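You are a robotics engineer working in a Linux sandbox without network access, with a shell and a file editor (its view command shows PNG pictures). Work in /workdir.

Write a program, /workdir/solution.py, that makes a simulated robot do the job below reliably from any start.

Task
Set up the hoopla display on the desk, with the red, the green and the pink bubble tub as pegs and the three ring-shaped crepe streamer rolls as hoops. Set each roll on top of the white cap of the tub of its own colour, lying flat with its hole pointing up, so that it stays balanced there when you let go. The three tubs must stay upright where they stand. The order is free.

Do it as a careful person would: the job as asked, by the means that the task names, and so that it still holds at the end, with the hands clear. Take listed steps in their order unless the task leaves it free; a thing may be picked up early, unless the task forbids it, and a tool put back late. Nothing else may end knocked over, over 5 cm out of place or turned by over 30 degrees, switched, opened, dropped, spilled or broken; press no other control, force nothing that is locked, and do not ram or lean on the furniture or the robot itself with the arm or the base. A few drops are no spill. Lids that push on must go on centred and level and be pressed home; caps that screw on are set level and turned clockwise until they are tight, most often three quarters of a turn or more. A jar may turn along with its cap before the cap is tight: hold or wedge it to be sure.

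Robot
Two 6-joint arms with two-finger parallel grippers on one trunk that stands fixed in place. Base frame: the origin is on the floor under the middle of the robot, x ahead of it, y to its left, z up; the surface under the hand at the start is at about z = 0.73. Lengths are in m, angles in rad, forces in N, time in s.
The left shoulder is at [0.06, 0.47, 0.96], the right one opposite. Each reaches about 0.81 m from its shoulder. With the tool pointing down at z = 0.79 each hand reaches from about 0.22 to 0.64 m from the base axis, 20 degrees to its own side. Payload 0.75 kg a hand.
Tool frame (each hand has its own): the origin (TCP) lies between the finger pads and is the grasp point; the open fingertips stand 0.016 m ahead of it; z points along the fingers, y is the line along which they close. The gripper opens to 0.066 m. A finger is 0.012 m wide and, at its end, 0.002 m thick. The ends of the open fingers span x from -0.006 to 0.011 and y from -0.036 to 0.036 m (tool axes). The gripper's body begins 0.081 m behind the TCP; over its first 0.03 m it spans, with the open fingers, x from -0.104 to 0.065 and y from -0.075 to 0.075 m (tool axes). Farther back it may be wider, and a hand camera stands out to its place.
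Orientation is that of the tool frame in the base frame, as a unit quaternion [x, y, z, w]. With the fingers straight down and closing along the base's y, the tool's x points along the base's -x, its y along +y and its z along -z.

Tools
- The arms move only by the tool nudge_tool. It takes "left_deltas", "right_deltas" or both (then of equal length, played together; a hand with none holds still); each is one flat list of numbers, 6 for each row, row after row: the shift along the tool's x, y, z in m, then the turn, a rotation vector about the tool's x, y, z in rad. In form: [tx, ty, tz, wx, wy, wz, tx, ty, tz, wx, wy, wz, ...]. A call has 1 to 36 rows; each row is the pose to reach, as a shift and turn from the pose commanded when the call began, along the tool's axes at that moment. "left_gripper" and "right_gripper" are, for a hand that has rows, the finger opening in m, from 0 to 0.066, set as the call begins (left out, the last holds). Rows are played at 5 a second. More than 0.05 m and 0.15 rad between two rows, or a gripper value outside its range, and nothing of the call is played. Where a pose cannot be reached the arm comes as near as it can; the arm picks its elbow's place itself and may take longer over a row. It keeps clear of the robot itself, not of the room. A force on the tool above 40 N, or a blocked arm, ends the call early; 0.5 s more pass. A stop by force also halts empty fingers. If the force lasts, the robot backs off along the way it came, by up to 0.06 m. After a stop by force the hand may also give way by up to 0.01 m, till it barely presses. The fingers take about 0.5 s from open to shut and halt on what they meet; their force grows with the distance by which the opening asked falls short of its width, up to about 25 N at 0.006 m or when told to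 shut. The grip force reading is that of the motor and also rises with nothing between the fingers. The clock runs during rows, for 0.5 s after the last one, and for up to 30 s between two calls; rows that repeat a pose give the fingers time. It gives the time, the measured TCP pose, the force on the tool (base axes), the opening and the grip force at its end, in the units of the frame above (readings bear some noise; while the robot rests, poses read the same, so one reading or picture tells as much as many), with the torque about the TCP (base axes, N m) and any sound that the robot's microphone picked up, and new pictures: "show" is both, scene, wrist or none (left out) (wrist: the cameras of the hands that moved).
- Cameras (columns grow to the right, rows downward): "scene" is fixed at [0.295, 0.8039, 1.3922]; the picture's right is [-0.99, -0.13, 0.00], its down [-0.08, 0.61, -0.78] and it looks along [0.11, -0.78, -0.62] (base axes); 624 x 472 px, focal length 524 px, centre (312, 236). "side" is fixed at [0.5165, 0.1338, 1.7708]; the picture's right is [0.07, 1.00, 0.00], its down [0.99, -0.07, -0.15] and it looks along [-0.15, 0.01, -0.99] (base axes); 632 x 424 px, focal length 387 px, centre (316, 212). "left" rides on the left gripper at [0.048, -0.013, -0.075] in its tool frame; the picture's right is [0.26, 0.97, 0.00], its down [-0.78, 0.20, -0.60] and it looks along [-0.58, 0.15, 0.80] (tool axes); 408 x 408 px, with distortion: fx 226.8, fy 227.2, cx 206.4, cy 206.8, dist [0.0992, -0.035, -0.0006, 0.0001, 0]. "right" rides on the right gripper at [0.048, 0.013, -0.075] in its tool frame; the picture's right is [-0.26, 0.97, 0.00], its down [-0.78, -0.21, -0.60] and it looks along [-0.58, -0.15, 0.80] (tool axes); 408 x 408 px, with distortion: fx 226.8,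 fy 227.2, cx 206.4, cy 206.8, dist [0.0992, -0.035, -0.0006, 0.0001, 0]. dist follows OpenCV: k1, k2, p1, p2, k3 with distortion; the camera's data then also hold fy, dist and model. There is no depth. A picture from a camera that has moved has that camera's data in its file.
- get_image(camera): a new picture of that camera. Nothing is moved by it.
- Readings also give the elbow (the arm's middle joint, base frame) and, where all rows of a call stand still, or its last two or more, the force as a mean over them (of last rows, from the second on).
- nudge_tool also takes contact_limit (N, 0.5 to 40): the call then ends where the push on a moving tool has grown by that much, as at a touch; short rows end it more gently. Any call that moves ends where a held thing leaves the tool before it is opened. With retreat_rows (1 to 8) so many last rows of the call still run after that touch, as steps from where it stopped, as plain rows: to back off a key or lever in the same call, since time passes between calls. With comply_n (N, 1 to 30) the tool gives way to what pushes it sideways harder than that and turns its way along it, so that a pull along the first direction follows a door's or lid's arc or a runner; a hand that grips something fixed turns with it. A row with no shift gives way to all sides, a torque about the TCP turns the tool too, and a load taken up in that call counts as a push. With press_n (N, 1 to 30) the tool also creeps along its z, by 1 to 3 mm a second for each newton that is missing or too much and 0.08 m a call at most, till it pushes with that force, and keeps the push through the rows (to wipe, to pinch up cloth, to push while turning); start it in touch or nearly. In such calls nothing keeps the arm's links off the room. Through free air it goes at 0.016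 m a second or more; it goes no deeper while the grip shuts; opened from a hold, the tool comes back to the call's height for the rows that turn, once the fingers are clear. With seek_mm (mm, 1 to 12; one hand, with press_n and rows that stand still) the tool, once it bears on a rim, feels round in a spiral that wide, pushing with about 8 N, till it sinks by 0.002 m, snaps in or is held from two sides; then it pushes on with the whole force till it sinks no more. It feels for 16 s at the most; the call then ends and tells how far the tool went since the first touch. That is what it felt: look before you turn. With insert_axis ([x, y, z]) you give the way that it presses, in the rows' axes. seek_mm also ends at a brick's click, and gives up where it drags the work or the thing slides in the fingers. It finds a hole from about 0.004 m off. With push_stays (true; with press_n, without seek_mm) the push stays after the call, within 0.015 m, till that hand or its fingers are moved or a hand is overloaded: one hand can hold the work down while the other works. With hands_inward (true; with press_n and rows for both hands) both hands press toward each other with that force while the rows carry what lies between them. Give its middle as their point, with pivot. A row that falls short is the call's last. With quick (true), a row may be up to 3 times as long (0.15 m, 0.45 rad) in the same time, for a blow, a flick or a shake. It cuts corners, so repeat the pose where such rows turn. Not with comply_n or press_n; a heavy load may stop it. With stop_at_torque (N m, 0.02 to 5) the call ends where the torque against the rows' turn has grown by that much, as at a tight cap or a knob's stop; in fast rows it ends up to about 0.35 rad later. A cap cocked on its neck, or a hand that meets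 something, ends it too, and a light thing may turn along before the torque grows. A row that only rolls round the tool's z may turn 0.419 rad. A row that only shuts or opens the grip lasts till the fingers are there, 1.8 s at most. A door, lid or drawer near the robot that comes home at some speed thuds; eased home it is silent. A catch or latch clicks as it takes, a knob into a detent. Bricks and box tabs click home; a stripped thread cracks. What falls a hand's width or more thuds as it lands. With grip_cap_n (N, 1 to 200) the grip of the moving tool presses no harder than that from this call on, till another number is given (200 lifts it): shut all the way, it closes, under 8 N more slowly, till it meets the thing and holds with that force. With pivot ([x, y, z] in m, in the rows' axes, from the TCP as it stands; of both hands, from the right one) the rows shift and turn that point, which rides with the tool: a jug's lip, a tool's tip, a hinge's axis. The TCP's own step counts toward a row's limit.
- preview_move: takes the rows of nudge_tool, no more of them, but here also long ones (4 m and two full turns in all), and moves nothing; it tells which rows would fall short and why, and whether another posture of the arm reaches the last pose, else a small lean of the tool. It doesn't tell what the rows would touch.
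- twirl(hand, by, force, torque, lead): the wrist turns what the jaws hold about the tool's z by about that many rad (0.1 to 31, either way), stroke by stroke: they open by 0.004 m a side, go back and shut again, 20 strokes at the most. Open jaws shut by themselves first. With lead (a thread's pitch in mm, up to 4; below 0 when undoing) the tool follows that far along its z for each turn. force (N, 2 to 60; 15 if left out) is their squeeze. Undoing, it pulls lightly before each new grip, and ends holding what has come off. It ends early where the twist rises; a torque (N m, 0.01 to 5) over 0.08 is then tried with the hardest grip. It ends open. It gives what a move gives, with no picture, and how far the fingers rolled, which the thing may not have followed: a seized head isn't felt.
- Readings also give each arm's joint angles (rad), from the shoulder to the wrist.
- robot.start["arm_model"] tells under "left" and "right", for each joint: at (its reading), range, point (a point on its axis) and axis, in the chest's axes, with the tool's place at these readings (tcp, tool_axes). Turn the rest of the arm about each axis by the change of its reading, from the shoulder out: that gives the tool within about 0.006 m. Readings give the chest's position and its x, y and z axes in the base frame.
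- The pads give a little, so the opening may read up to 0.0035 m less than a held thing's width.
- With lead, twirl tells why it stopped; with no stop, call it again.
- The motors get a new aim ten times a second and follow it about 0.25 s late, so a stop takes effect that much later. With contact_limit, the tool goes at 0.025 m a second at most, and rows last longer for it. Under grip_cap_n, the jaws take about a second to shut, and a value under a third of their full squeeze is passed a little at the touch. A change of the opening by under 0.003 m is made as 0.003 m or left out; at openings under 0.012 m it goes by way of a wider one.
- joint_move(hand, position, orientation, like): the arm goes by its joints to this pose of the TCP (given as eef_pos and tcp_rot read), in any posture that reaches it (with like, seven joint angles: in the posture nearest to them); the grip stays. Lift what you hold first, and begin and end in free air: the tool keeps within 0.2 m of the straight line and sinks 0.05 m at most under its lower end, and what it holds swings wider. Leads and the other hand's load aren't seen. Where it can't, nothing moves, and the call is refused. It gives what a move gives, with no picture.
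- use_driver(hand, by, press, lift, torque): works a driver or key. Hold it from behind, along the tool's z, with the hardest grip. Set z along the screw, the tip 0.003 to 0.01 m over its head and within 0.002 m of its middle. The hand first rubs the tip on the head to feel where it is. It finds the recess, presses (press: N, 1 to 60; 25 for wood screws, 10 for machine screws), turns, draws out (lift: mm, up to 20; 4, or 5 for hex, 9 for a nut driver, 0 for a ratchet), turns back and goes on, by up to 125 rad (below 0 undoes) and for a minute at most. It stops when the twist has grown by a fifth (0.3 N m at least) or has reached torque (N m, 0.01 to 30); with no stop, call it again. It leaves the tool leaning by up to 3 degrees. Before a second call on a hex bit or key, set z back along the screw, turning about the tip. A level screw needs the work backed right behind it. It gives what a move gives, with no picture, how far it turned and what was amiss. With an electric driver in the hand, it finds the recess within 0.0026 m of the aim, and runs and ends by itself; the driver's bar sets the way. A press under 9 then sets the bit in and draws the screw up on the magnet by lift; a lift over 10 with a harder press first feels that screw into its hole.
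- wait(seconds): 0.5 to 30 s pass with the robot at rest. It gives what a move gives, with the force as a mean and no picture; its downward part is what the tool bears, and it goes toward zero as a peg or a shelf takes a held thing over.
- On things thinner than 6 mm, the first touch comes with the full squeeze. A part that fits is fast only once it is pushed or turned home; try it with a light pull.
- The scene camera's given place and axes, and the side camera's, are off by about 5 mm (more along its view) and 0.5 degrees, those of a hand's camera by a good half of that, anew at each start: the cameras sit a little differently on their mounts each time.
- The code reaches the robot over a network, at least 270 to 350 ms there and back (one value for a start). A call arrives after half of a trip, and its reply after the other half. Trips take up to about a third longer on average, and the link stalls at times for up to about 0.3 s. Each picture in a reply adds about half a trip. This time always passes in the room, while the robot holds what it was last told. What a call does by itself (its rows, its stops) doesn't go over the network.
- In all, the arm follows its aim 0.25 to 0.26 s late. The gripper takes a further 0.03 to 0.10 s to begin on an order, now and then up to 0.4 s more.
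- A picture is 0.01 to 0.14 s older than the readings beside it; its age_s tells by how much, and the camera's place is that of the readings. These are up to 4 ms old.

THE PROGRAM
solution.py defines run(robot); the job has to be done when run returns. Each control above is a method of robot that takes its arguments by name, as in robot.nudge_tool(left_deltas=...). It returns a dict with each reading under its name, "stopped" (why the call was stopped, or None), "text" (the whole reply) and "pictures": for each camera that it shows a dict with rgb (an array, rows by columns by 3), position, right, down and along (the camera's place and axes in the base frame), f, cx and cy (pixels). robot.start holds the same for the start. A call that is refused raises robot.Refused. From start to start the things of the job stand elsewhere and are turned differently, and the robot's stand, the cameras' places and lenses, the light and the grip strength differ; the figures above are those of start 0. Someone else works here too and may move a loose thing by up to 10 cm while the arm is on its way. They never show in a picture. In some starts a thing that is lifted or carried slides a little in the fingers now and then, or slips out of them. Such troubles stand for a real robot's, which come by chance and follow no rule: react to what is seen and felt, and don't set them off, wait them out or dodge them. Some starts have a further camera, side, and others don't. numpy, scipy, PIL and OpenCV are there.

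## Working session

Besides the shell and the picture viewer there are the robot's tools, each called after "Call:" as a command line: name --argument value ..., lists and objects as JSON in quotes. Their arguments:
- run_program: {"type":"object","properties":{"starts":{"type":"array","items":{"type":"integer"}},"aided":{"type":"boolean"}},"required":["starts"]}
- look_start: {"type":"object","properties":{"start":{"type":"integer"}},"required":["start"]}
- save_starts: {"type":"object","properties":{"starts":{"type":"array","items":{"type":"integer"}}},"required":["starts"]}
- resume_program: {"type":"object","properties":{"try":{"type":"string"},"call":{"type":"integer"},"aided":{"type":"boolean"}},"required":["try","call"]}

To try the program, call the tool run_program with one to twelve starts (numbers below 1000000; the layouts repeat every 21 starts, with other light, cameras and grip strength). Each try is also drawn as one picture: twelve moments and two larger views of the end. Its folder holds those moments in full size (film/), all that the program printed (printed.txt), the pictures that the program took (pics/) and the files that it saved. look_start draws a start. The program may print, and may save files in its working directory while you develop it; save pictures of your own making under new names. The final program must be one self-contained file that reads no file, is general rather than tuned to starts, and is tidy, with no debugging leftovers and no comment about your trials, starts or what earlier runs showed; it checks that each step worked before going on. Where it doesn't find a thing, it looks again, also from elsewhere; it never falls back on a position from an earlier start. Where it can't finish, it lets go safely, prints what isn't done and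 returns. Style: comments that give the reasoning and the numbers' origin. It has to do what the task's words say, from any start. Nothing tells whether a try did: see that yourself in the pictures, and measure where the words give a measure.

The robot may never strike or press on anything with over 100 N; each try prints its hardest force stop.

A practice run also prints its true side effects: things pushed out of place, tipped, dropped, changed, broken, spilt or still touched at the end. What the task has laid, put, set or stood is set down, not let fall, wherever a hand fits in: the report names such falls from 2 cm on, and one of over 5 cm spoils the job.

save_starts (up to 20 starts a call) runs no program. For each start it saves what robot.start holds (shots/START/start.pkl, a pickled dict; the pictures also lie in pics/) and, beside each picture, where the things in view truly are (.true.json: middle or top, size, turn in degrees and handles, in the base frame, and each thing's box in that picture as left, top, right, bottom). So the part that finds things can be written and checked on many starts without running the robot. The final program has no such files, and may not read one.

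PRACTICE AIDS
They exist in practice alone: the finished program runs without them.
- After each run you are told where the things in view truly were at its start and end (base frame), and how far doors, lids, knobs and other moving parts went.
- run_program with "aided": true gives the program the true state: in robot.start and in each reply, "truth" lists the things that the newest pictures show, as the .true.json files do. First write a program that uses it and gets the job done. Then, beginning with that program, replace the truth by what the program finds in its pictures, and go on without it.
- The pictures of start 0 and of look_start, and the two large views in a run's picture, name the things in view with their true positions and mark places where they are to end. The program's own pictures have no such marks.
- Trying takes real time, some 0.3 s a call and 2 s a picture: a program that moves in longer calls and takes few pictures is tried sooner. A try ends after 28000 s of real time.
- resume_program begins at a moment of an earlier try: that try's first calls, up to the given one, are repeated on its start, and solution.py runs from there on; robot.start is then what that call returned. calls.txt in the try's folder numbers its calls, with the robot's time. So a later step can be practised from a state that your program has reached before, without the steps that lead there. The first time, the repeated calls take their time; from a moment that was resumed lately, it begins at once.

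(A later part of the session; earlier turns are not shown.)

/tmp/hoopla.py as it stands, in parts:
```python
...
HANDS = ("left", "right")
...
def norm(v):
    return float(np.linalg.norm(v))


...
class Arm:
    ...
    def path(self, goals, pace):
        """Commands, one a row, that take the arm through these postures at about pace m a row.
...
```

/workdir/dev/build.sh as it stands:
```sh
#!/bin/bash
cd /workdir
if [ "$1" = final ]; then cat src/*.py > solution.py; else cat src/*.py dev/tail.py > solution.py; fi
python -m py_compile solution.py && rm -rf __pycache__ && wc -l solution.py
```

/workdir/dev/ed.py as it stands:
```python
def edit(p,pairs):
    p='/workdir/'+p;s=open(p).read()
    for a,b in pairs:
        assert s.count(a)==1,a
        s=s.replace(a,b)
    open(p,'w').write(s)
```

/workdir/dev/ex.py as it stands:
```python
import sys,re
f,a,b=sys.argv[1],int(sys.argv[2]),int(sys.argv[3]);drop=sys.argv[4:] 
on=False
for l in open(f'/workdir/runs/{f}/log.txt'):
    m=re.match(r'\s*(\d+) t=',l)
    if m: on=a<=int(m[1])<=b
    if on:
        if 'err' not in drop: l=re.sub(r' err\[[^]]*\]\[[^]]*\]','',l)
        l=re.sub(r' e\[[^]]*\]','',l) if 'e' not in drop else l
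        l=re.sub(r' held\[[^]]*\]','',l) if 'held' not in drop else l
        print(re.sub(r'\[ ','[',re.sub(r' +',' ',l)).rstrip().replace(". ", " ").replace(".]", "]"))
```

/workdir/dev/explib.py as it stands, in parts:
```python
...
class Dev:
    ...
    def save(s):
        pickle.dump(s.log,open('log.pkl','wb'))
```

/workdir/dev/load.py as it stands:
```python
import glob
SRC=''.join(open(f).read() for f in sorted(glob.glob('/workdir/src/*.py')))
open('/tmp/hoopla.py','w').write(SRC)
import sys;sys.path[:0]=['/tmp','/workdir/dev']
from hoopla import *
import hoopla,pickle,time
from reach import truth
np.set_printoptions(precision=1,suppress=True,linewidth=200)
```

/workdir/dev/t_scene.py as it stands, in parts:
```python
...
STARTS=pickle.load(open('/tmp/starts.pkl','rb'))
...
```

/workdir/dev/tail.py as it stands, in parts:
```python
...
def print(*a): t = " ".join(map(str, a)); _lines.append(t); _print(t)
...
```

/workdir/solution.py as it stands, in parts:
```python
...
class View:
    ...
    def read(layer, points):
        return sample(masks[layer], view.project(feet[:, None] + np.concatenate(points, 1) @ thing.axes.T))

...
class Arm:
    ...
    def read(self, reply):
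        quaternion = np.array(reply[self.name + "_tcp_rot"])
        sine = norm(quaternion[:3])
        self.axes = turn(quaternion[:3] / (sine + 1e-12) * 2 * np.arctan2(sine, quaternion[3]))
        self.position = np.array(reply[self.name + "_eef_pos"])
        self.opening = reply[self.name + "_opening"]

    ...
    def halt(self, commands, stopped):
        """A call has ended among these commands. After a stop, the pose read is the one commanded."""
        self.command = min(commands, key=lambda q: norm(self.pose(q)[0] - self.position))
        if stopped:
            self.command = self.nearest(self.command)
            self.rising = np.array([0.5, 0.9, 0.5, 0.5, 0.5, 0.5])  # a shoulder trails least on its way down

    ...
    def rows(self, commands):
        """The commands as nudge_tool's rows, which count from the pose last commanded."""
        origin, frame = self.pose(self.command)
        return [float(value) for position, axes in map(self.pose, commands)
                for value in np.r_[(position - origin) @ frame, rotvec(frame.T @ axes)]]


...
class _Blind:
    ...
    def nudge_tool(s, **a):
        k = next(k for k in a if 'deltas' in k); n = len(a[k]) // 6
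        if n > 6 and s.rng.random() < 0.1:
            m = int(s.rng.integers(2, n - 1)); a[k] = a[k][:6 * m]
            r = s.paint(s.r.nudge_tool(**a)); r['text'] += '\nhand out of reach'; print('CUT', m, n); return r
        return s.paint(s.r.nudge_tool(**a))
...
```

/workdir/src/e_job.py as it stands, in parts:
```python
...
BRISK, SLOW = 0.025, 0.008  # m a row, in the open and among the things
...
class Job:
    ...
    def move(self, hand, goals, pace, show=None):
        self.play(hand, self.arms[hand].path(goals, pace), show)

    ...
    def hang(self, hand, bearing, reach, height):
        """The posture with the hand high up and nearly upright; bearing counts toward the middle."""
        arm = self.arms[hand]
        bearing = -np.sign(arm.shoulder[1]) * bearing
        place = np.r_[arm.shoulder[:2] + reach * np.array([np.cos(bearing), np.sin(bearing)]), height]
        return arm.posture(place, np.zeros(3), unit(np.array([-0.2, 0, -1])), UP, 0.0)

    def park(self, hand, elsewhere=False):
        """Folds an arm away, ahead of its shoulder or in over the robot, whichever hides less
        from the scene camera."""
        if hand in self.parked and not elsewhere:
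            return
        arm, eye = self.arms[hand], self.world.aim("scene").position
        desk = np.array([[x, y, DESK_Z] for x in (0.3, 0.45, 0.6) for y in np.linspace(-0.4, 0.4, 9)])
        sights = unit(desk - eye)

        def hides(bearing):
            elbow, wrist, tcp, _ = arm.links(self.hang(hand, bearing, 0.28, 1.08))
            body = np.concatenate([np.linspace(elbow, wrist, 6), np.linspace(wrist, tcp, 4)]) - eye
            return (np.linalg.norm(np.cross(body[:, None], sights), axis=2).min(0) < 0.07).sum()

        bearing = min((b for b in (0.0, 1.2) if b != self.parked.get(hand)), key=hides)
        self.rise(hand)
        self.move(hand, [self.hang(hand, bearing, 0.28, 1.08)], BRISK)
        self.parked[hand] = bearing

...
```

```bash
cd /workdir/dev; cat > /tmp/a.py <<'E'
import pickle,numpy as np,glob
for f in sorted(glob.glob('/workdir/runs/02*/log.pkl')):
    L=pickle.load(open(f,'rb'))
    for i,(n,a,r) in enumerate(L):
        for k in r:
            if 'out of reach' in k:
                h=k.split()[0];print(f.split('/')[3],i,len(a[h+'_deltas'])//6,r[k],r[h+'_joint angles'])
E
python /tmp/a.py; python ex.py 021_start266733 0 40 | cut -c1-150; python ex.py 021_start877369 0 250 | grep -v "steer\|touch_do\|grip\|withdraw" | awk '{print $1,$2,$3,$4,$5}' | cut -c1-40 | tr '\n' ';' | cut -c1-2500
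```

```text
021_start271851 125 9 row 4 (row 4: the arm can't take that pose from this posture; short by 0.005 m and 0.0 rad) [0.965, 0.56, 0.0, 1.868, -0.136, 0.021, 0.148]
021_start651338 32 20 row 11 (row 11: the arm can't take that pose from this posture; short by 0.013 m and 0.0 rad) [0.234, 0.003, 0.0, 2.548, -0.157, -0.005, 0.19]
021_start651338 52 20 row 5 (row 5: the arm can't take that pose from this posture; short by 0.01 m and 0.017 rad) [0.218, 0.593, 0.0, 1.943, -0.225, 0.002, 0.257]
021_start651338 84 11 row 5 (row 5: the arm can't take that pose from this posture; short by 0.012 m and 0.0 rad) [0.574, 0.084, 0.0, 2.218, -0.175, 0.021, 0.199]
 1 t= 2.1 l park n29 p[362.8 10.1 965.8] trk[22.7 -459.8 -114.2] F36 op65.9 STOP stopped in row 5 (left hand): the force on the tool passed its limit 
Planning anew: stopped in row 5 (left hand): the force on the tool passed its limit at 40 N (the readings are from after the stop); the commanded pose
 2 t= 8.5 l park n28 p[339.1 469.8 1075.8] trk[-1 -0.1 -4.2] F16 op65.9
 3 t= 11.7 r park n12 p[340.3 -470.4 1077 ] trk[0.2 -0.3 -3 ] F13 op65.9
 6 t= 18.2 l park n23 p[160.8 209 1083.6] trk[-0.3 -0.7 3.6] F6 op65.9
 7 t= 23.6 r park n23 p[161.2 -209.7 1079.3] trk[-0.7 0.1 -0.7] F7 op65.9
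 10 t= 29.8 l survey n21 p[298.4 445.4 997.5] trk[-0.4 -0.6 -2.5] F14 op65.9
 12 t= 33.0 l survey n10 p[454.4 409.3 1002.6] trk[-1.1 -1 2.6] F16 op65.9
 14 t= 36.3 l survey n10 p[538.6 265.4 999.2] trk[0.4 -2 -0.8] F25 op65.9
 16 t= 40.0 l survey n12 p[424.2 96.7 1001.2] trk[1.4 1.2 1.2] F15 op65.9
CUT 2 11
 18 t= 41.8 l survey n11 p[423.9 101.5 999.3] trk[128.3 -98.6 -0.7] F27 op65.9
Planning anew: a row was out of reach.
 19 t= 47.2 l park n23 p[340.1 473.7 1080.9] trk[-0 3.8 0.9] F15 op65.9
 22 t= 53.8 l park n23 p[156.1 209.1 1082.1] trk[-2.1 -5 2.1] F3 op65.9
 23 t= 59.2 r park n23 p[340.4 -469.9 1082.1] trk[0.3 0.2 2.1] F10 op65.9
 26 t= 65.3 l survey n21 p[300.7 449.5 999.5] trk[1.4 3.7 -0.5] F14 op65.9
 28 t= 68.6 l survey n10 p[454.5 406 999.7] trk[-0.5 -4.2 -0.3] F15 op65.9
 30 t= 71.9 l survey n10 p[537.4 266.1 999.2] trk[-1 -1.8 -0.8] F25 op65.9
 32 t= 75.6 l survey n12 p[421.6 95.3 1001.8] trk[0.6 -1.7 1.8] F23 op65.9
 34 t= 79.2 l survey n11 p[375.9 255.5 999.2] trk[1.7 1.4 -0.8] F18 op65.9
 36 t= 82.9 l survey n12 p[229.6 130.3 1001.2] trk[-0.5 -3 1.2] F11 op65.9
 38 t= 86.6 l survey n12 p[245.2 316.6 1001.2] trk[0.3 2 1.2] F14 op65.9
 40 t= 90.8 l park n15 p[338.8 474 1080.4] trk[-1.3 4.1 0.4] F15 op65.9
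1 t= 6.4 l park;2 t= 9.2 r park;5 t= 15.8 l park;6 t= 21.2 r park;9 t= 27.4 l survey;11 t= 30.8 l survey;13 t= 34.0 l survey;15 t= 37.7 l survey;17 t= 41.2 l survey;CUT 2 12  ;19 t= 42.9 l survey;Planning anew: a row was;20 t= 46.6 l park;23 t= 53.2 l park;24 t= 58.6 r park;27 t= 64.8 l survey;29 t= 68.1 l survey;31 t= 71.4 l survey;33 t= 75.1 l survey;35 t= 78.8 l survey;37 t= 82.5 l survey;39 t= 86.2 l survey;41 t= 90.5 l park;42 t= 93.0 r survey;CUT 4 10  ;44 t= 95.2 r survey;Planning anew: a row was;45 t= 97.3 r park;48 t=104.0 l park n23;49 t=109.4 r park n23;CUT 19 21  ;52 t=115.2 l survey n21;Planning anew: a row was;53 t=117.5 l park n;56 t=124.1 l park n23;57 t=129.6 r park n23;60 t=135.7 l survey n21;62 t=139.0 l survey n10;64 t=142.5 l survey n10;66 t=146.2 l survey n12;CUT 7 10  ;68 t=149.0 l survey n10;Planning anew: a row was;69 t=152.8 l park n15;72 t=159.4 l park n23;73 t=164.8 r park n23;76 t=171.0 l survey n21;CUT 3 10  ;78 t=172.9 l survey n10;Planning anew: a row was;79 t=175.2 l park n;82 t=181.8 l park n23;83 t=187.2 r park n23;86 t=193.3 l survey n21;88 t=196.6 l survey n10;90 t=199.9 l survey n10;92 t=203.7 l survey n12;94 t=207.1 l survey n10;96 t=210.8 l survey n12;98 t=214.5 l survey n12;100 t=218.8 l park n15;101 t=221.3 r survey n;103 t=224.6 r survey n10;CUT 2 10  ;105 t=226.3 r survey n10;Planning anew: a row was;106 t=229.2 r park n10;109 t=235.8 l park n23;110 t=241.2 r park n23;113 t=247.4 l survey n21;115 t=250.7 l survey n10;CUT 3 10  ;117 t=252.7 l survey n10;Planning anew: a row was;118 t=255.7 l park n11;121 t=262.3 l park n23;122 t=267.7 r park n23;125 t=274.0 l survey n21;127 t=277.3 l survey n10;129 t=280.6 l survey n10;131 t=284.3 l survey n12;133 t=287.9 l survey n11;135 t=291.4 l survey n11;137 t=295.1 l survey n12;139 t=299.4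 l park n15;140 t=301.8 r survey n;142 t=305.1 r survey n10;144 t=308.5 r survey n10;146 t=312.3 r survey n12;148 t=318.5 r park n23;PLAN ('pink', 'roll') right lean;PLAN ('green', 'roll') right lean;CUT 3 7  ;Planning anew: a row was;PLAN ('green', 'roll') right lean;CUT 2 8  ;Planning anew: a row was;PLAN ('green', 'roll') right lean;CUT 4 13  ;Planning anew: a row was;PLAN ('red', 'roll') left lean;CUT 9 14  ;Planning anew: a row was;PLAN ('red', 'roll') left lean;194 t=455.7 r park n22;CUT 7 9  ;Planning anew: a row was;212 t=513.0 l park n29;All three rolls stand on;
```

```bash
cd /workdir/dev; cat > /tmp/a.py <<'E'
import pickle,numpy as np,glob
from PIL import Image
L=pickle.load(open('/workdir/runs/021_start266733/log.pkl','rb'))
for i in (0,1,2):
    r=L[i][2];print({k:r[k] for k in r if any(w in k for w in('eef','wrist_force','joint angles','elbow','torque'))})
print(np.round(np.array(L[1][1]['left_deltas']).reshape(-1,6)[:7],3))
Image.fromarray(L[0][2]['pictures']['scene']['rgb']).save('/workdir/m.png')
F=[]
for f in sorted(glob.glob('/workdir/runs/0[12]*/log.pkl')):
    L=pickle.load(open(f,'rb'))
    if 'arm_model' not in L[0][2]:continue
    s=L[0][2];F.append((round(float(np.linalg.norm(np.subtract(s['left_eef_pos'],s['right_eef_pos']))),2),f.split('start')[1].split('/')[0],s['left_eef_pos'],s['right_eef_pos']))
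for x in sorted(F)[:6]:print(x)
E
python /tmp/a.py
```

```text
{'left_eef_pos': [0.3541, 0.0004, 0.9612], 'left_wrist_force': [-0.6, 0.4, -0.7], 'left_ft_torque': [0.01, 0.04, -0.02], 'left_joint angles': [1.011, 0.815, 0.0, 0.628, 0.0, 1.714, 1.009], 'left_elbow': [0.198, 0.2499, 1.1221], 'right_eef_pos': [0.3773, -0.288, 1.02], 'right_wrist_force': [-0.7, 1.0, -0.3], 'right_ft_torque': [-0.04, 0.0, -0.05], 'right_joint angles': [0.522, 0.037, 0.0, 1.66, -0.002, 1.456, 0.52], 'right_elbow': [0.1209, -0.435, 1.2579]}
{'left_eef_pos': [0.3628, 0.0101, 0.9658], 'left_wrist_force': [-18.6, 29.2, -9.4], 'left_ft_torque': [-0.42, -0.14, -0.06], 'left_joint angles': [0.99, 0.796, 0.0, 0.648, -0.003, 1.714, 0.984], 'left_elbow': [0.2008, 0.256, 1.1271], 'right_eef_pos': [0.3774, -0.2878, 1.02], 'right_wrist_force': [-2.0, 0.1, -0.1], 'right_ft_torque': [-0.03, -0.12, 0.03], 'right_joint angles': [0.522, 0.037, 0.0, 1.66, 0.0, 1.457, 0.52], 'right_elbow': [0.1209, -0.435, 1.2579]}
{'left_eef_pos': [0.3391, 0.4698, 1.0758], 'left_wrist_force': [13.2, -1.8, 9.6], 'left_ft_torque': [0.01, 0.42, -0.02], 'left_joint angles': [-0.014, -0.384, 0.0, 1.916, 0.021, 1.426, -0.016], 'left_elbow': [0.003, 0.4691, 1.26], 'right_eef_pos': [0.3775, -0.2879, 1.02], 'right_wrist_force': [-1.6, 0.1, 0.2], 'right_ft_torque': [-0.02, -0.06, -0.02], 'right_joint angles': [0.52, 0.038, 0.0, 1.66, 0.0, 1.457, 0.52], 'right_elbow': [0.1209, -0.435, 1.2579]}
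[[-0.001  0.001 -0.009  0.014 -0.009 -0.   ]
 [-0.002  0.003 -0.01   0.015 -0.009 -0.   ]
 [-0.007  0.008 -0.013  0.017 -0.011 -0.   ]
 [-0.014  0.017 -0.018  0.02  -0.013 -0.   ]
 [-0.023  0.028 -0.025  0.023 -0.016 -0.   ]
 [-0.033  0.043 -0.032  0.028 -0.02  -0.   ]
 [-0.043  0.06  -0.041  0.032 -0.025 -0.   ]]
(0.22, '121383', [0.2878, 0.0354, 1.0541], [0.3038, -0.1821, 1.0784])
(0.22, '121383', [0.2878, 0.0354, 1.0541], [0.3038, -0.1821, 1.0784])
(0.22, '7', [0.2824, 0.0661, 1.0646], [0.3275, -0.1354, 1.0028])
(0.23, '785527', [0.2748, 0.0933, 1.0623], [0.3329, -0.1209, 1.0162])
(0.23, '903658', [0.3431, 0.0865, 0.9987], [0.2642, -0.1202, 1.074])
(0.24, '522176', [0.3328, 0.1225, 1.0533], [0.3336, -0.1166, 1.0034])
```

View /workdir/m.png

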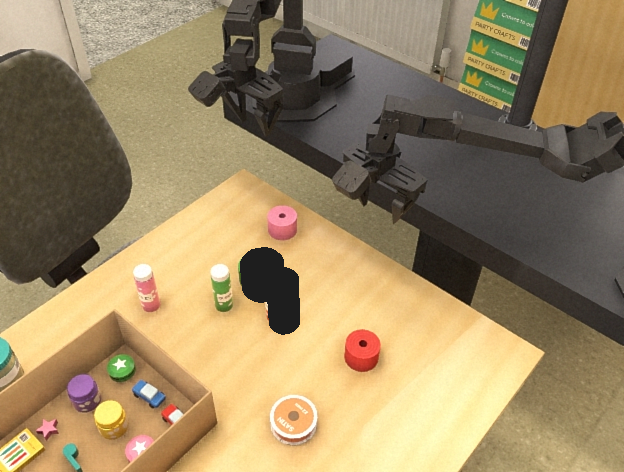

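```bash
cd /workdir/dev; cat > /tmp/a.py <<'E'
import sys;sys.path.insert(0,'/workdir/dev')
from t_scene import *
E=sorted((d[h+'_joint angles'][3],s,s%21,h,d[h+'_eef_pos']) for s,d in STARTS for h in HANDS)
for e in E[:14]:print(e)
print(sorted(d[h+'_eef_pos'][2] for s,d in STARTS for h in HANDS)[:5])
# force readings at the end of calls against the elbow's bend
o=[]
for f in sorted(glob.glob('/workdir/runs/0[012]*/log.pkl')):
    L=pickle.load(open(f,'rb'))
    if len(L[0])!=3 or 'arm_model' not in L[0][2]:continue
    for h in HANDS:
        if L[0][2][h+'_joint angles'][3]<.85: print(f.split('/')[3],h,L[0][2][h+'_joint angles'][3],[r['stopped'] is not None for n,a,r in L[:4] if h+'_deltas' in a])
    for n,a,r in L:
        for h in HANDS:
            if h+'_deltas' in a:o.append((r[h+'_joint angles'][3],norm(r[h+'_wrist_force'])))
o=np.array(o)
for a in np.arange(.5,1.3,.1):
    m=(o[:,0]>=a)&(o[:,0]<a+.1)
    if m.any():print(round(a,1),m.sum(),np.percentile(o[m,1],[50,90,100]))
E
OMP_NUM_THREADS=1 python /tmp/a.py
```

```text
(0.607, 68144, 20, 'left', [0.3538, -0.0011, 0.9596])
(0.628, 266733, 12, 'left', [0.3541, 0.0004, 0.9612])
(0.632, 570330, 12, 'left', [0.3541, 0.001, 0.9608])
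(0.644, 633087, 0, 'right', [0.3533, -0.0167, 0.9931])
(0.66, 12, 12, 'left', [0.354, 0.0035, 0.9608])
(0.696, 656052, 12, 'left', [0.3539, 0.0068, 0.961])
(0.717, 353659, 19, 'left', [0.3533, 0.0244, 0.9946])
(0.724, 326588, 17, 'left', [0.2893, 0.0219, 1.0537])
(0.726, 3003, 0, 'right', [0.3536, -0.0094, 0.9606])
(0.745, 823829, 20, 'left', [0.2897, 0.0182, 1.0434])
(0.754, 51449, 20, 'left', [0.3539, 0.0122, 0.9599])
(0.761, 28559, 20, 'left', [0.3525, 0.0356, 1.0075])
(0.766, 349597, 10, 'left', [0.3531, 0.0131, 0.9608])
(0.782, 835731, 15, 'right', [0.3521, -0.0351, 1.0021])
[0.9301, 0.9468, 0.9469, 0.9471, 0.9471]
008_start12 left 0.66 [False]
009_start3003 right 0.726 [False]
011_start28559 left 0.761 [False]
011_start308763 right 0.812 [False]
011_start353659 left 0.717 [False]
011_start656052 left 0.696 [False]
013_start121383 left 0.845 [False]
013_start800205 right 0.81 [False]
020_start121383 left 0.845 [False]
021_start266733 left 0.628 [True, False]
021_start633087 right 0.644 [False]
0.6 1 [35.9 35.9 35.9]
0.7 7 [ 8.7 10.7 11.1]
0.8 21 [ 9.3 25.5 27.5]
0.9 145 [21.4 27.1 29.2]
1.0 280 [20.5 25.7 30.1]
1.1 328 [19.9 23.7 26.9]
1.2 278 [18.5 22.9 26.6]
```

```bash
cd /workdir; cat > /tmp/e.py <<'E'
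import sys;sys.path.insert(0,'/workdir/dev')
from ed import edit
edit('src/e_job.py',[('''        self.move(hand, [self.hang(hand, bearing, 0.28, 1.08)], BRISK)
        self.parked''','''        # In a stretched arm, the shoulder's and the elbow's friction can add up to what reads
        # as a 40 N push. So there the shoulder lifts first, and eases off while the elbow bends.
        turns = arm.command + [[0, -0.3, 0, 0, 0, 0], [0, -0.28, 0.4, 0, 0, 0]] if arm.command[2] < 0.8 else []
        self.move(hand, [*turns, self.hang(hand, bearing, 0.28, 1.08)], BRISK)
        self.parked''')])
E
python /tmp/e.py; dev/build.sh final; cat >> solution.py <<'E'
def run(robot):
    job=Job(robot);h=min(HANDS,key=lambda h:job.arms[h].command[2]);arm=job.arms[h];q0=arm.command.copy()
    def go(goals,tag):
        C=arm.path(goals,BRISK);out=[]
        for i in range(0,len(C),3):
            r=robot.nudge_tool(**{h+'_deltas':arm.rows(C[i:i+3])});arm.read(r);arm.command=C[i:i+3][-1]
            out.append(f"{r[h+'_joint angles'][3]:.2f}:{norm(r[h+'_wrist_force']):.0f}@{arm.position[2]:.2f}")
            if r['stopped']:out.append('STOP');arm.halt(C[i:i+3],True);break
        print(tag,*out)
    park=job.hang(h,0,.28,1.08)
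    go([*(q0+[[0,-.3,0,0,0,0],[0,-.28,.4,0,0,0]]),park],'turns')
    job.move(h,[q0+[0,-.28,.4,0,0,0],q0+[0,-.3,0,0,0,0],q0],BRISK)
    go([park],'direct')
E
```

```text
1069 solution.py
```

Call:
run_program --starts '[68144,266733,570330]' --aided true

```text
start 68144: the program ran to its end; ended at 47 s after 27 calls; force stops 0; side effects: none; picture: runs/022_start68144/film.png
truly, at the start (base frame, m): crepe streamer roll middle [0.509, 0.042, 0.752], turned -50.0 degrees; bubble tub middle [0.371, -0.015, 0.782], turned 156.0 degrees; crepe streamer roll middle [0.48, -0.178, 0.752], turned 20.0 degrees; bubble tub middle [0.615, -0.102, 0.782], turned 23.0 degrees; crepe streamer roll middle [0.397, -0.388, 0.752], turned -98.0 degrees; bubble tub middle [0.547, -0.389, 0.782], turned 144.0 degrees; ribbon spool middle [0.67, 0.088, 0.743], turned -90.0 degrees
truly, at the end (base frame, m): crepe streamer roll middle [0.509, 0.042, 0.752], turned -50.0 degrees; bubble tub middle [0.371, -0.015, 0.782], turned 156.0 degrees; crepe streamer roll middle [0.48, -0.178, 0.752], turned 20.0 degrees; bubble tub middle [0.615, -0.102, 0.782], turned 23.0 degrees; crepe streamer roll middle [0.397, -0.388, 0.752], turned -98.0 degrees; bubble tub middle [0.547, -0.389, 0.782], turned 144.0 degrees
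turns 0.60:32@0.98 0.59:13@1.07 0.62:16@1.12 0.66:7@1.10 0.85:8@1.03 0.99:14@0.98 1.02:28@0.99 1.12:25@1.01 1.25:22@1.04 1.43:20@1.06 1.61:17@1.07 1.76:15@1.08 1.88:14@1.08 1.92:13@1.07 1.92:14@1.07
direct 0.59:5@0.97 0.71:34@0.99 0.87:30@1.02 1.06:25@1.05 1.28:21@1.07 1.49:19@1.09 1.67:16@1.09 1.81:14@1.08 1.89:14@1.08 1.89:14@1.08

start 266733: the program ran to its end; ended at 33 s after 18 calls; force stops 1, the hardest at 40 N; side effects: none; picture: runs/022_start266733/film.png
truly, at the start (base frame, m): crepe streamer roll middle [0.488, 0.082, 0.752], turned 21.0 degrees; bubble tub middle [0.524, -0.102, 0.782], turned 70.0 degrees; crepe streamer roll middle [0.484, -0.197, 0.752], turned -77.0 degrees; bubble tub middle [0.572, -0.196, 0.782], turned -175.0 degrees; crepe streamer roll middle [0.342, -0.251, 0.752], turned -94.0 degrees; bubble tub middle [0.667, -0.303, 0.782], turned 91.0 degrees; ribbon spool middle [0.67, 0.077, 0.743], turned -90.0 degrees
truly, at the end (base frame, m): crepe streamer roll middle [0.488, 0.082, 0.752], turned 21.0 degrees; bubble tub middle [0.524, -0.102, 0.782], turned 70.0 degrees; crepe streamer roll middle [0.484, -0.197, 0.752], turned -77.0 degrees; bubble tub middle [0.572, -0.196, 0.782], turned -175.0 degrees; crepe streamer roll middle [0.342, -0.251, 0.752], turned -94.0 degrees; bubble tub middle [0.667, -0.303, 0.782], turned 91.0 degrees; ribbon spool middle [0.67, 0.077, 0.743], turned -90.0 degrees
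turns 0.63:10@0.98 0.63:37@1.07 0.63:38@1.12 0.70:7@1.10 0.90:8@1.03 1.03:7@0.99 1.04:30@0.99 1.14:27@1.01 1.28:24@1.03 1.44:21@1.06 1.61:18@1.07 1.77:16@1.08 1.87:16@1.07 1.92:16@1.07 1.92:15@1.07
direct 0.62:32@0.97 STOP

start 570330: the program ran to its end; ended at 36 s after 19 calls; force stops 1, the hardest at 40 N; side effects: none; picture: runs/022_start570330/film.png
truly, at the start (base frame, m): crepe streamer roll middle [0.488, 0.082, 0.752], turned 21.0 degrees; bubble tub middle [0.524, -0.102, 0.782], turned 70.0 degrees; crepe streamer roll middle [0.484, -0.197, 0.752], turned -77.0 degrees; bubble tub middle [0.572, -0.196, 0.782], turned -175.0 degrees; crepe streamer roll middle [0.342, -0.251, 0.752], turned -94.0 degrees; bubble tub middle [0.667, -0.303, 0.782], turned 91.0 degrees; ribbon spool middle [0.67, 0.077, 0.743], turned -90.0 degrees
truly, at the end (base frame, m): crepe streamer roll middle [0.488, 0.082, 0.752], turned 21.0 degrees; bubble tub middle [0.524, -0.102, 0.782], turned 70.0 degrees; crepe streamer roll middle [0.484, -0.197, 0.752], turned -77.0 degrees; bubble tub middle [0.572, -0.196, 0.782], turned -175.0 degrees; crepe streamer roll middle [0.342, -0.251, 0.752], turned -94.0 degrees; bubble tub middle [0.667, -0.303, 0.782], turned 91.0 degrees; ribbon spool middle [0.67, 0.077, 0.743], turned -90.0 degrees
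turns 0.62:10@0.98 0.61:10@1.07 0.61:27@1.12 0.69:18@1.10 0.92:12@1.03 1.04:4@0.99 1.04:28@0.99 1.15:27@1.01 1.27:24@1.04 1.45:20@1.06 1.61:18@1.07 1.76:17@1.08 1.87:16@1.07 1.92:17@1.07 1.92:15@1.07
direct 0.62:36@0.97 0.67:33@0.98 STOP
```

```bash
cd /workdir; ls; ls runs | tail -5; cat dev/build.sh; wc -l src/*.py
```

```text
dev
m.png
m_roll.png
m_scene0.png
m_scene1.png
m_scene2.png
m_side.png
m_tub.png
m_w.png
pics
runs
shots
solution.py
src
start0
021_start715016
021_start877369
022_start266733
022_start570330
022_start68144
#!/bin/bash
cd /workdir
if [ "$1" = final ]; then cat src/*.py > solution.py; else cat src/*.py dev/tail.py > solution.py; fi
python -m py_compile solution.py && rm -rf __pycache__ && wc -l solution.py
  258 src/a_vision.py
  235 src/b_world.py
  127 src/c_arm.py
  152 src/d_plan.py
  297 src/e_job.py
 1069 total
```

```bash
cd /workdir; cat src/e_job.py
```

```text
# ---------------------------------------------------------------- the job

OPEN = 0.066
GRIP_N = 15  # ample for a roll of paper, and squashes it less than the full 25 N
BRISK, SLOW = 0.025, 0.008  # m a row, in the open and among the things
# Bearings and reaches from which a hand's camera sees all of its half of the desk from near by.
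LOOKOUTS = ((0.1, 0.24), (0.15, 0.4), (0.4, 0.52), (0.8, 0.52), (0.6, 0.38), (1.1, 0.38), (0.7, 0.24))
TRIES = 12  # attempts to take or to set down one roll, before it is given up


class Job:
    def __init__(self, robot):
        self.robot = robot
        self.arms = {hand: Arm(robot.start, hand) for hand in HANDS}
        self.world = World(self.arms)
        self.fixed = [name for name in ("scene", "side") if name in robot.start["pictures"]]
        self.parked = {}  # the bearing of each arm that is out of the way
        self.approaches = {}  # how each hand last came down among the things
        self.spots = None  # free places on the desk, from the last survey
        self.origin = self.target = None  # where the held roll came from, with what swing, and where it goes
        self.tries = dict.fromkeys(COLOURS, 0)
        for name in self.fixed:
            self.take_in(name, robot.start["pictures"][name])
        for hand in HANDS:
            self.world.update(hand, robot.start["pictures"][hand])

    # ---- single calls

    def play(self, hand, commands, show=None, **options):
        """Plays commands, then takes in the readings and the pictures."""
        arm, world = self.arms[hand], self.world
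        self.parked.pop(hand, None)
        position, axes = arm.position, arm.axes
        for first in range(0, len(commands), 36):
            batch = commands[first:first + 36]
            if show and first + 36 >= len(commands):
                options["show"] = show
            reply = self.robot.nudge_tool(**{hand + "_deltas": arm.rows(batch)}, **options)
            arm.read(reply)
            arm.command = batch[-1]
            # A row may fall short where the wrist passes through straight, which ends the call too.
            cut_short = reply["stopped"] or "out of reach" in reply["text"]
            if cut_short:
                arm.halt(batch, reply["stopped"])
                break
        world.drift(hand, norm(arm.position - position) + 0.2 * norm(rotvec(axes.T @ arm.axes)))
        key = self.held(hand)
        if key and not 0.045 < arm.opening < OPEN - 0.002:
            world.forget(key)
            raise Setback(f"the {key[0]} roll is not in the fingers")
        if cut_short:
            raise Setback(reply["stopped"] or "a row was out of reach")
        for name in ("scene", hand):
            if name in reply["pictures"]:
                world.update(name, reply["pictures"][name])
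        if key and hand in reply["pictures"]:
            self.approaches[hand] = Approach.holding(world, key, self.approaches[hand].swing)

    def move(self, hand, goals, pace, show=None):
        self.play(hand, self.arms[hand].path(goals, pace), show)

    def grip(self, hand, opening):
        self.play(hand, [self.arms[hand].command] * 6, **{hand + "_gripper": opening, "grip_cap_n": GRIP_N})

    def withdraw(self, hand, way, show=None):
        """Moves the hand back and up from where it is, keeping its attitude."""
        approach = self.approaches[hand]
        self.move(hand, approach.postures(approach.foot(), way), 1.5 * SLOW, show)

    def rise(self, hand):
        """Gets a hand that is among the things up to where it can travel. Empty fingers first
        open and slide back off whatever is between them."""
        if not self.held(hand) and self.arms[hand].opening < OPEN - 0.002:
            self.grip(hand, OPEN)
        height = CRUISE_Z - self.world.tool(hand)[0][2]
        if height > 0.025 and hand in self.approaches:
            self.withdraw(hand, [(0, height)] if self.held(hand) else [(0.025, 0.012), (0.04, height)])

    def held(self, hand):
        return next((key for key, holder in self.world.holder.items() if holder == hand), None)

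    def hang(self, hand, bearing, reach, height):
        """The posture with the hand high up and nearly upright; bearing counts toward the middle."""
        arm = self.arms[hand]
        bearing = -np.sign(arm.shoulder[1]) * bearing
        place = np.r_[arm.shoulder[:2] + reach * np.array([np.cos(bearing), np.sin(bearing)]), height]
        return arm.posture(place, np.zeros(3), unit(np.array([-0.2, 0, -1])), UP, 0.0)

    def park(self, hand, elsewhere=False):
        """Folds an arm away, ahead of its shoulder or in over the robot, whichever hides less
        from the scene camera."""
        if hand in self.parked and not elsewhere:
            return
        arm, eye = self.arms[hand], self.world.aim("scene").position
        desk = np.array([[x, y, DESK_Z] for x in (0.3, 0.45, 0.6) for y in np.linspace(-0.4, 0.4, 9)])
        sights = unit(desk - eye)

        def hides(bearing):
            elbow, wrist, tcp, _ = arm.links(self.hang(hand, bearing, 0.28, 1.08))
            body = np.concatenate([np.linspace(elbow, wrist, 6), np.linspace(wrist, tcp, 4)]) - eye
            return (np.linalg.norm(np.cross(body[:, None], sights), axis=2).min(0) < 0.07).sum()

        bearing = min((b for b in (0.0, 1.2) if b != self.parked.get(hand)), key=hides)
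        self.rise(hand)
        # In a stretched arm, the shoulder's and the elbow's friction can add up to what reads
        # as a 40 N push. So there the shoulder lifts first, and eases off while the elbow bends.
        turns = arm.command + [[0, -0.3, 0, 0, 0, 0], [0, -0.28, 0.4, 0, 0, 0]] if arm.command[2] < 0.8 else []
        self.move(hand, [*turns, self.hang(hand, bearing, 0.28, 1.08)], BRISK)
        self.parked[hand] = bearing

    # ---- looking round

    def take_in(self, name, picture, least=World.SURE):
        world = self.world
        world.update(name, picture)
        if name in self.fixed:
            world.drop_absent(name)
        if world.discover(name, picture, least):
            world.update(name, picture)

    def look(self, name, least=World.SURE):
        self.take_in(name, self.robot.get_image(camera=name)["pictures"][name], least)

    def survey(self):
        """Looks over the desk with the arms out of the way. What is not found is looked for with
        the arms elsewhere, then with the hands' cameras, and at last by a poorer match."""
        for elsewhere in (False, True):
            for hand in HANDS:
                self.park(hand, elsewhere)
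            for name in self.fixed:
                self.look(name)
            self.spots = self.world.free_spots() if self.world.things() else np.zeros((0, 3))
            if not self.world.missing():
                return
        for hand in HANDS:
            for bearing, reach in LOOKOUTS:
                if self.world.missing():
                    self.move(hand, [self.hang(hand, bearing, reach, 1.0)], BRISK)
                    self.look(hand)
            self.park(hand)
        if self.world.missing():
            self.look("scene", least=0.35)

    def is_known(self, colour):
        return (colour, "roll") in self.world.poses and (colour, "tub") in self.world.poses

    def is_done(self, colour):
        """Whether the roll is known to stand on the cap, with its middle inside the cap's rim."""
        world, key = self.world, (colour, "roll")
        return (self.is_known(colour) and key not in world.holder
                and norm(world.thing(key).foot - world.cap(colour)) < CAP_R)

    # ---- handling

    def goal(self, target):
        """Where a roll's foot is to be taken or put: target is a thing's key or a spot."""
        if not isinstance(target, tuple):
            return target
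        return self.world.seat(target[0]) if target[1] == "tub" else self.world.thing(target).foot

    def steer(self, hand, target, station, tolerance, pace=SLOW, show="wrist"):
        """Brings the hand to a station of its way, looking after each move, till it is within
        tolerance (ahead, sideways, in height). Returns whether it is."""
        world = self.world
        for _ in range(4):
            before = self.goal(target)
            self.move(hand, self.approaches[hand].postures(before, [station]), pace, show)
            # From higher up a roll may be outside the hand camera's picture, and of a tub only the cap shows.
            near = isinstance(target, tuple) and station[1] < (0.07 if target[1] == "roll" else 0.02)
            if near and not world.confirms(hand, target):
                world.forget(target)
                raise Setback(f"the {target[0]} {target[1]} is not seen where it was")
            if norm(self.goal(target) - before) > 0.025:
                raise Setback("what the hand was making for has been moved")
            if (np.abs(self.approaches[hand].miss(self.goal(target), station)) < tolerance).all():
                return True
        return False

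    def descend(self, hand, key, target, way, stations):
        """Takes the hand over to the first of these stations and down the others, making sure at
        each that its way is still about as free as it was planned."""
        planned = self.approaches[hand].cost(self.goal(target), way, key)
        for i, station in enumerate(stations):
            pace, show = 1.5 * SLOW if i else BRISK, "both" if i < 2 else "wrist"
            if not self.steer(hand, target, station, 0.03 / (i + 1), pace, show):
                raise Setback("the hand does not settle on its way in")
            if self.approaches[hand].cost(self.goal(target), way, key) > 2 * planned + RELAY:
                raise Setback("the way in is not as free as it seemed")

    def fetch(self, colours):
        """Picks up the roll that is best taken next."""
        key, approach, self.target, cost = plan(self.world, colours, self.spots)
        hand = approach.hand
        self.tries[key[0]] += 1
        if cost >= HOPELESS:
            self.tries[key[0]] += TRIES // 2
            self.survey()
            raise Setback(f"no hand can get the {key[0]} roll to its tub")
        self.park(HANDS[1 - HANDS.index(hand)])
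        self.rise(hand)
        self.approaches[hand] = approach
        self.descend(hand, key, key, DESK_WAY, DESK_WAY[:3])
        # Fingertips a few mm off the line glance off the roll's round side and centre it.
        self.steer(hand, key, DESK_WAY[3], (0.006, 0.002, 0.006))
        if not self.steer(hand, key, DESK_WAY[4], 0.004):
            raise Setback(f"the fingers did not get round the {key[0]} roll")
        self.origin = self.goal(key), approach.swing
        self.world.hold(key, hand)
        self.grip(hand, 0.0)
        self.withdraw(hand, [(0, CRUISE_Z - approach.foot()[2] - GRIP_H)], "wrist")

    def deliver(self, key):
        """Takes the held roll to its target. If that can no longer be done with this grip, the
        roll goes back to where it came from."""
        world, colour, hand = self.world, key[0], self.world.holder[key]
        self.tries[colour] += 1
        self.rise(hand)
        target, swing = self.origin
        if self.is_known(colour) and self.tries[colour] <= TRIES:
            way = CAP_WAY if isinstance(self.target, tuple) else DESK_WAY
            costs = Approach.holding(world, key, SWINGS).cost(self.goal(self.target), way, key)
            if costs.min() < 1.5 * HOPELESS:  # some leeway, or a marginal plan would be tried for ever
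                target, swing = self.target, SWINGS[costs.argmin()]
        self.approaches[hand] = Approach.holding(world, key, swing)
        self.set_down(hand, key, target)

    def set_down(self, hand, key, target):
        """Sets the held roll on a tub or a spot, lets go and sees that it stays."""
        world, on_tub = self.world, isinstance(target, tuple)
        if on_tub:
            self.descend(hand, key, target, CAP_WAY, CAP_WAY[:2])
        else:  # straight down, since only the spot itself is known to be free
            self.descend(hand, key, target, DESK_WAY, [(0, DESK_WAY[0][1]), (0, 0.05)])
        for _ in range(3):
            self.steer(hand, target, CAP_WAY[2], (0.003, 0.003, 0.006) if on_tub else 0.008)
            self.touch_down(hand, target)
            # 6 mm leaves the roll's middle 10 mm inside the cap's rim.
            if not on_tub or norm(self.approaches[hand].miss(self.goal(target))[:2]) < 0.006:
                break
            self.withdraw(hand, [(0, 0.025)], "wrist")
        else:
            raise Setback(f"the {key[0]} roll would not come down on the middle of the cap")
        world.stand(Thing(key, np.r_[world.thing(key).foot[:2], self.goal(target)[2]]), 0.003)
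        self.grip(hand, OPEN)
        # Backward the fingers are soon wide of the roll; upward they would pass its whole side.
        self.withdraw(hand, [(0.03, 0.012), (0.055, 0.06)], "both")
        if not world.confirms(hand, key) or on_tub and not self.is_done(key[0]):
            world.forget(key)
            raise Setback(f"the {key[0]} roll did not stay where it was put")

    def touch_down(self, hand, target):
        """Lowers the held roll till it rests. The force reading is mostly friction, but the arm is
        so soft that a few mm of command press with only a newton or two: the roll rests when
        the hand no longer follows. Only the shoulder feels its way down, in steps of 3 mm; with
        the other joints the blocked hand would creep ahead and drag the tub."""
        arm, approach, stalls = self.arms[hand], self.approaches[hand], 0
        self.move(hand, approach.postures(self.goal(target), CAP_WAY[3:]), SLOW / 2)
        dip = np.array([0, 0.003, 0, 0, 0, 0]) / norm((arm.position - arm.shoulder)[:2])
        for _ in range(8):
            height, gap = arm.position[2], approach.miss(self.goal(target))[2]
            self.play(hand, [arm.command + dip] * 2)
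            stalls = stalls + 1 if height - arm.position[2] < 0.0012 else 0
            if stalls >= (1 if gap < 0.002 else 2):  # friction alone can swallow one step
                self.play(hand, [arm.command], "wrist")
                return
        raise Setback("the roll found nothing to rest on")

    def step(self):
        """Takes the job one step on, from whatever state it is in. Returns False when a last
        look, with the hands out of the way, shows nothing more that can be done."""
        def ready():
            return [c for c in COLOURS if self.is_known(c) and not self.is_done(c) and self.tries[c] < TRIES]

        if self.world.holder:
            key, = self.world.holder
            if not self.is_known(key[0]):
                self.survey()
            self.deliver(key)
            return True
        if self.spots is None or self.world.missing() or not ready():
            self.survey()
        if not ready():
            return False
        self.fetch(ready())
        return True


def run(robot):
    job = Job(robot)
    for _ in range(len(COLOURS) * TRIES + 10):  # the spare steps are for putting a roll back and the last look
        try:
            if not job.step():
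                break
        except (Setback, robot.Refused) as setback:
            print(f"Planning anew: {setback}.")
    left = [colour for colour in COLOURS if not job.is_done(colour)]
    print(f"Not done: no roll on the tub in {', '.join(left)}." if left else "All three rolls stand on their tubs.")
```

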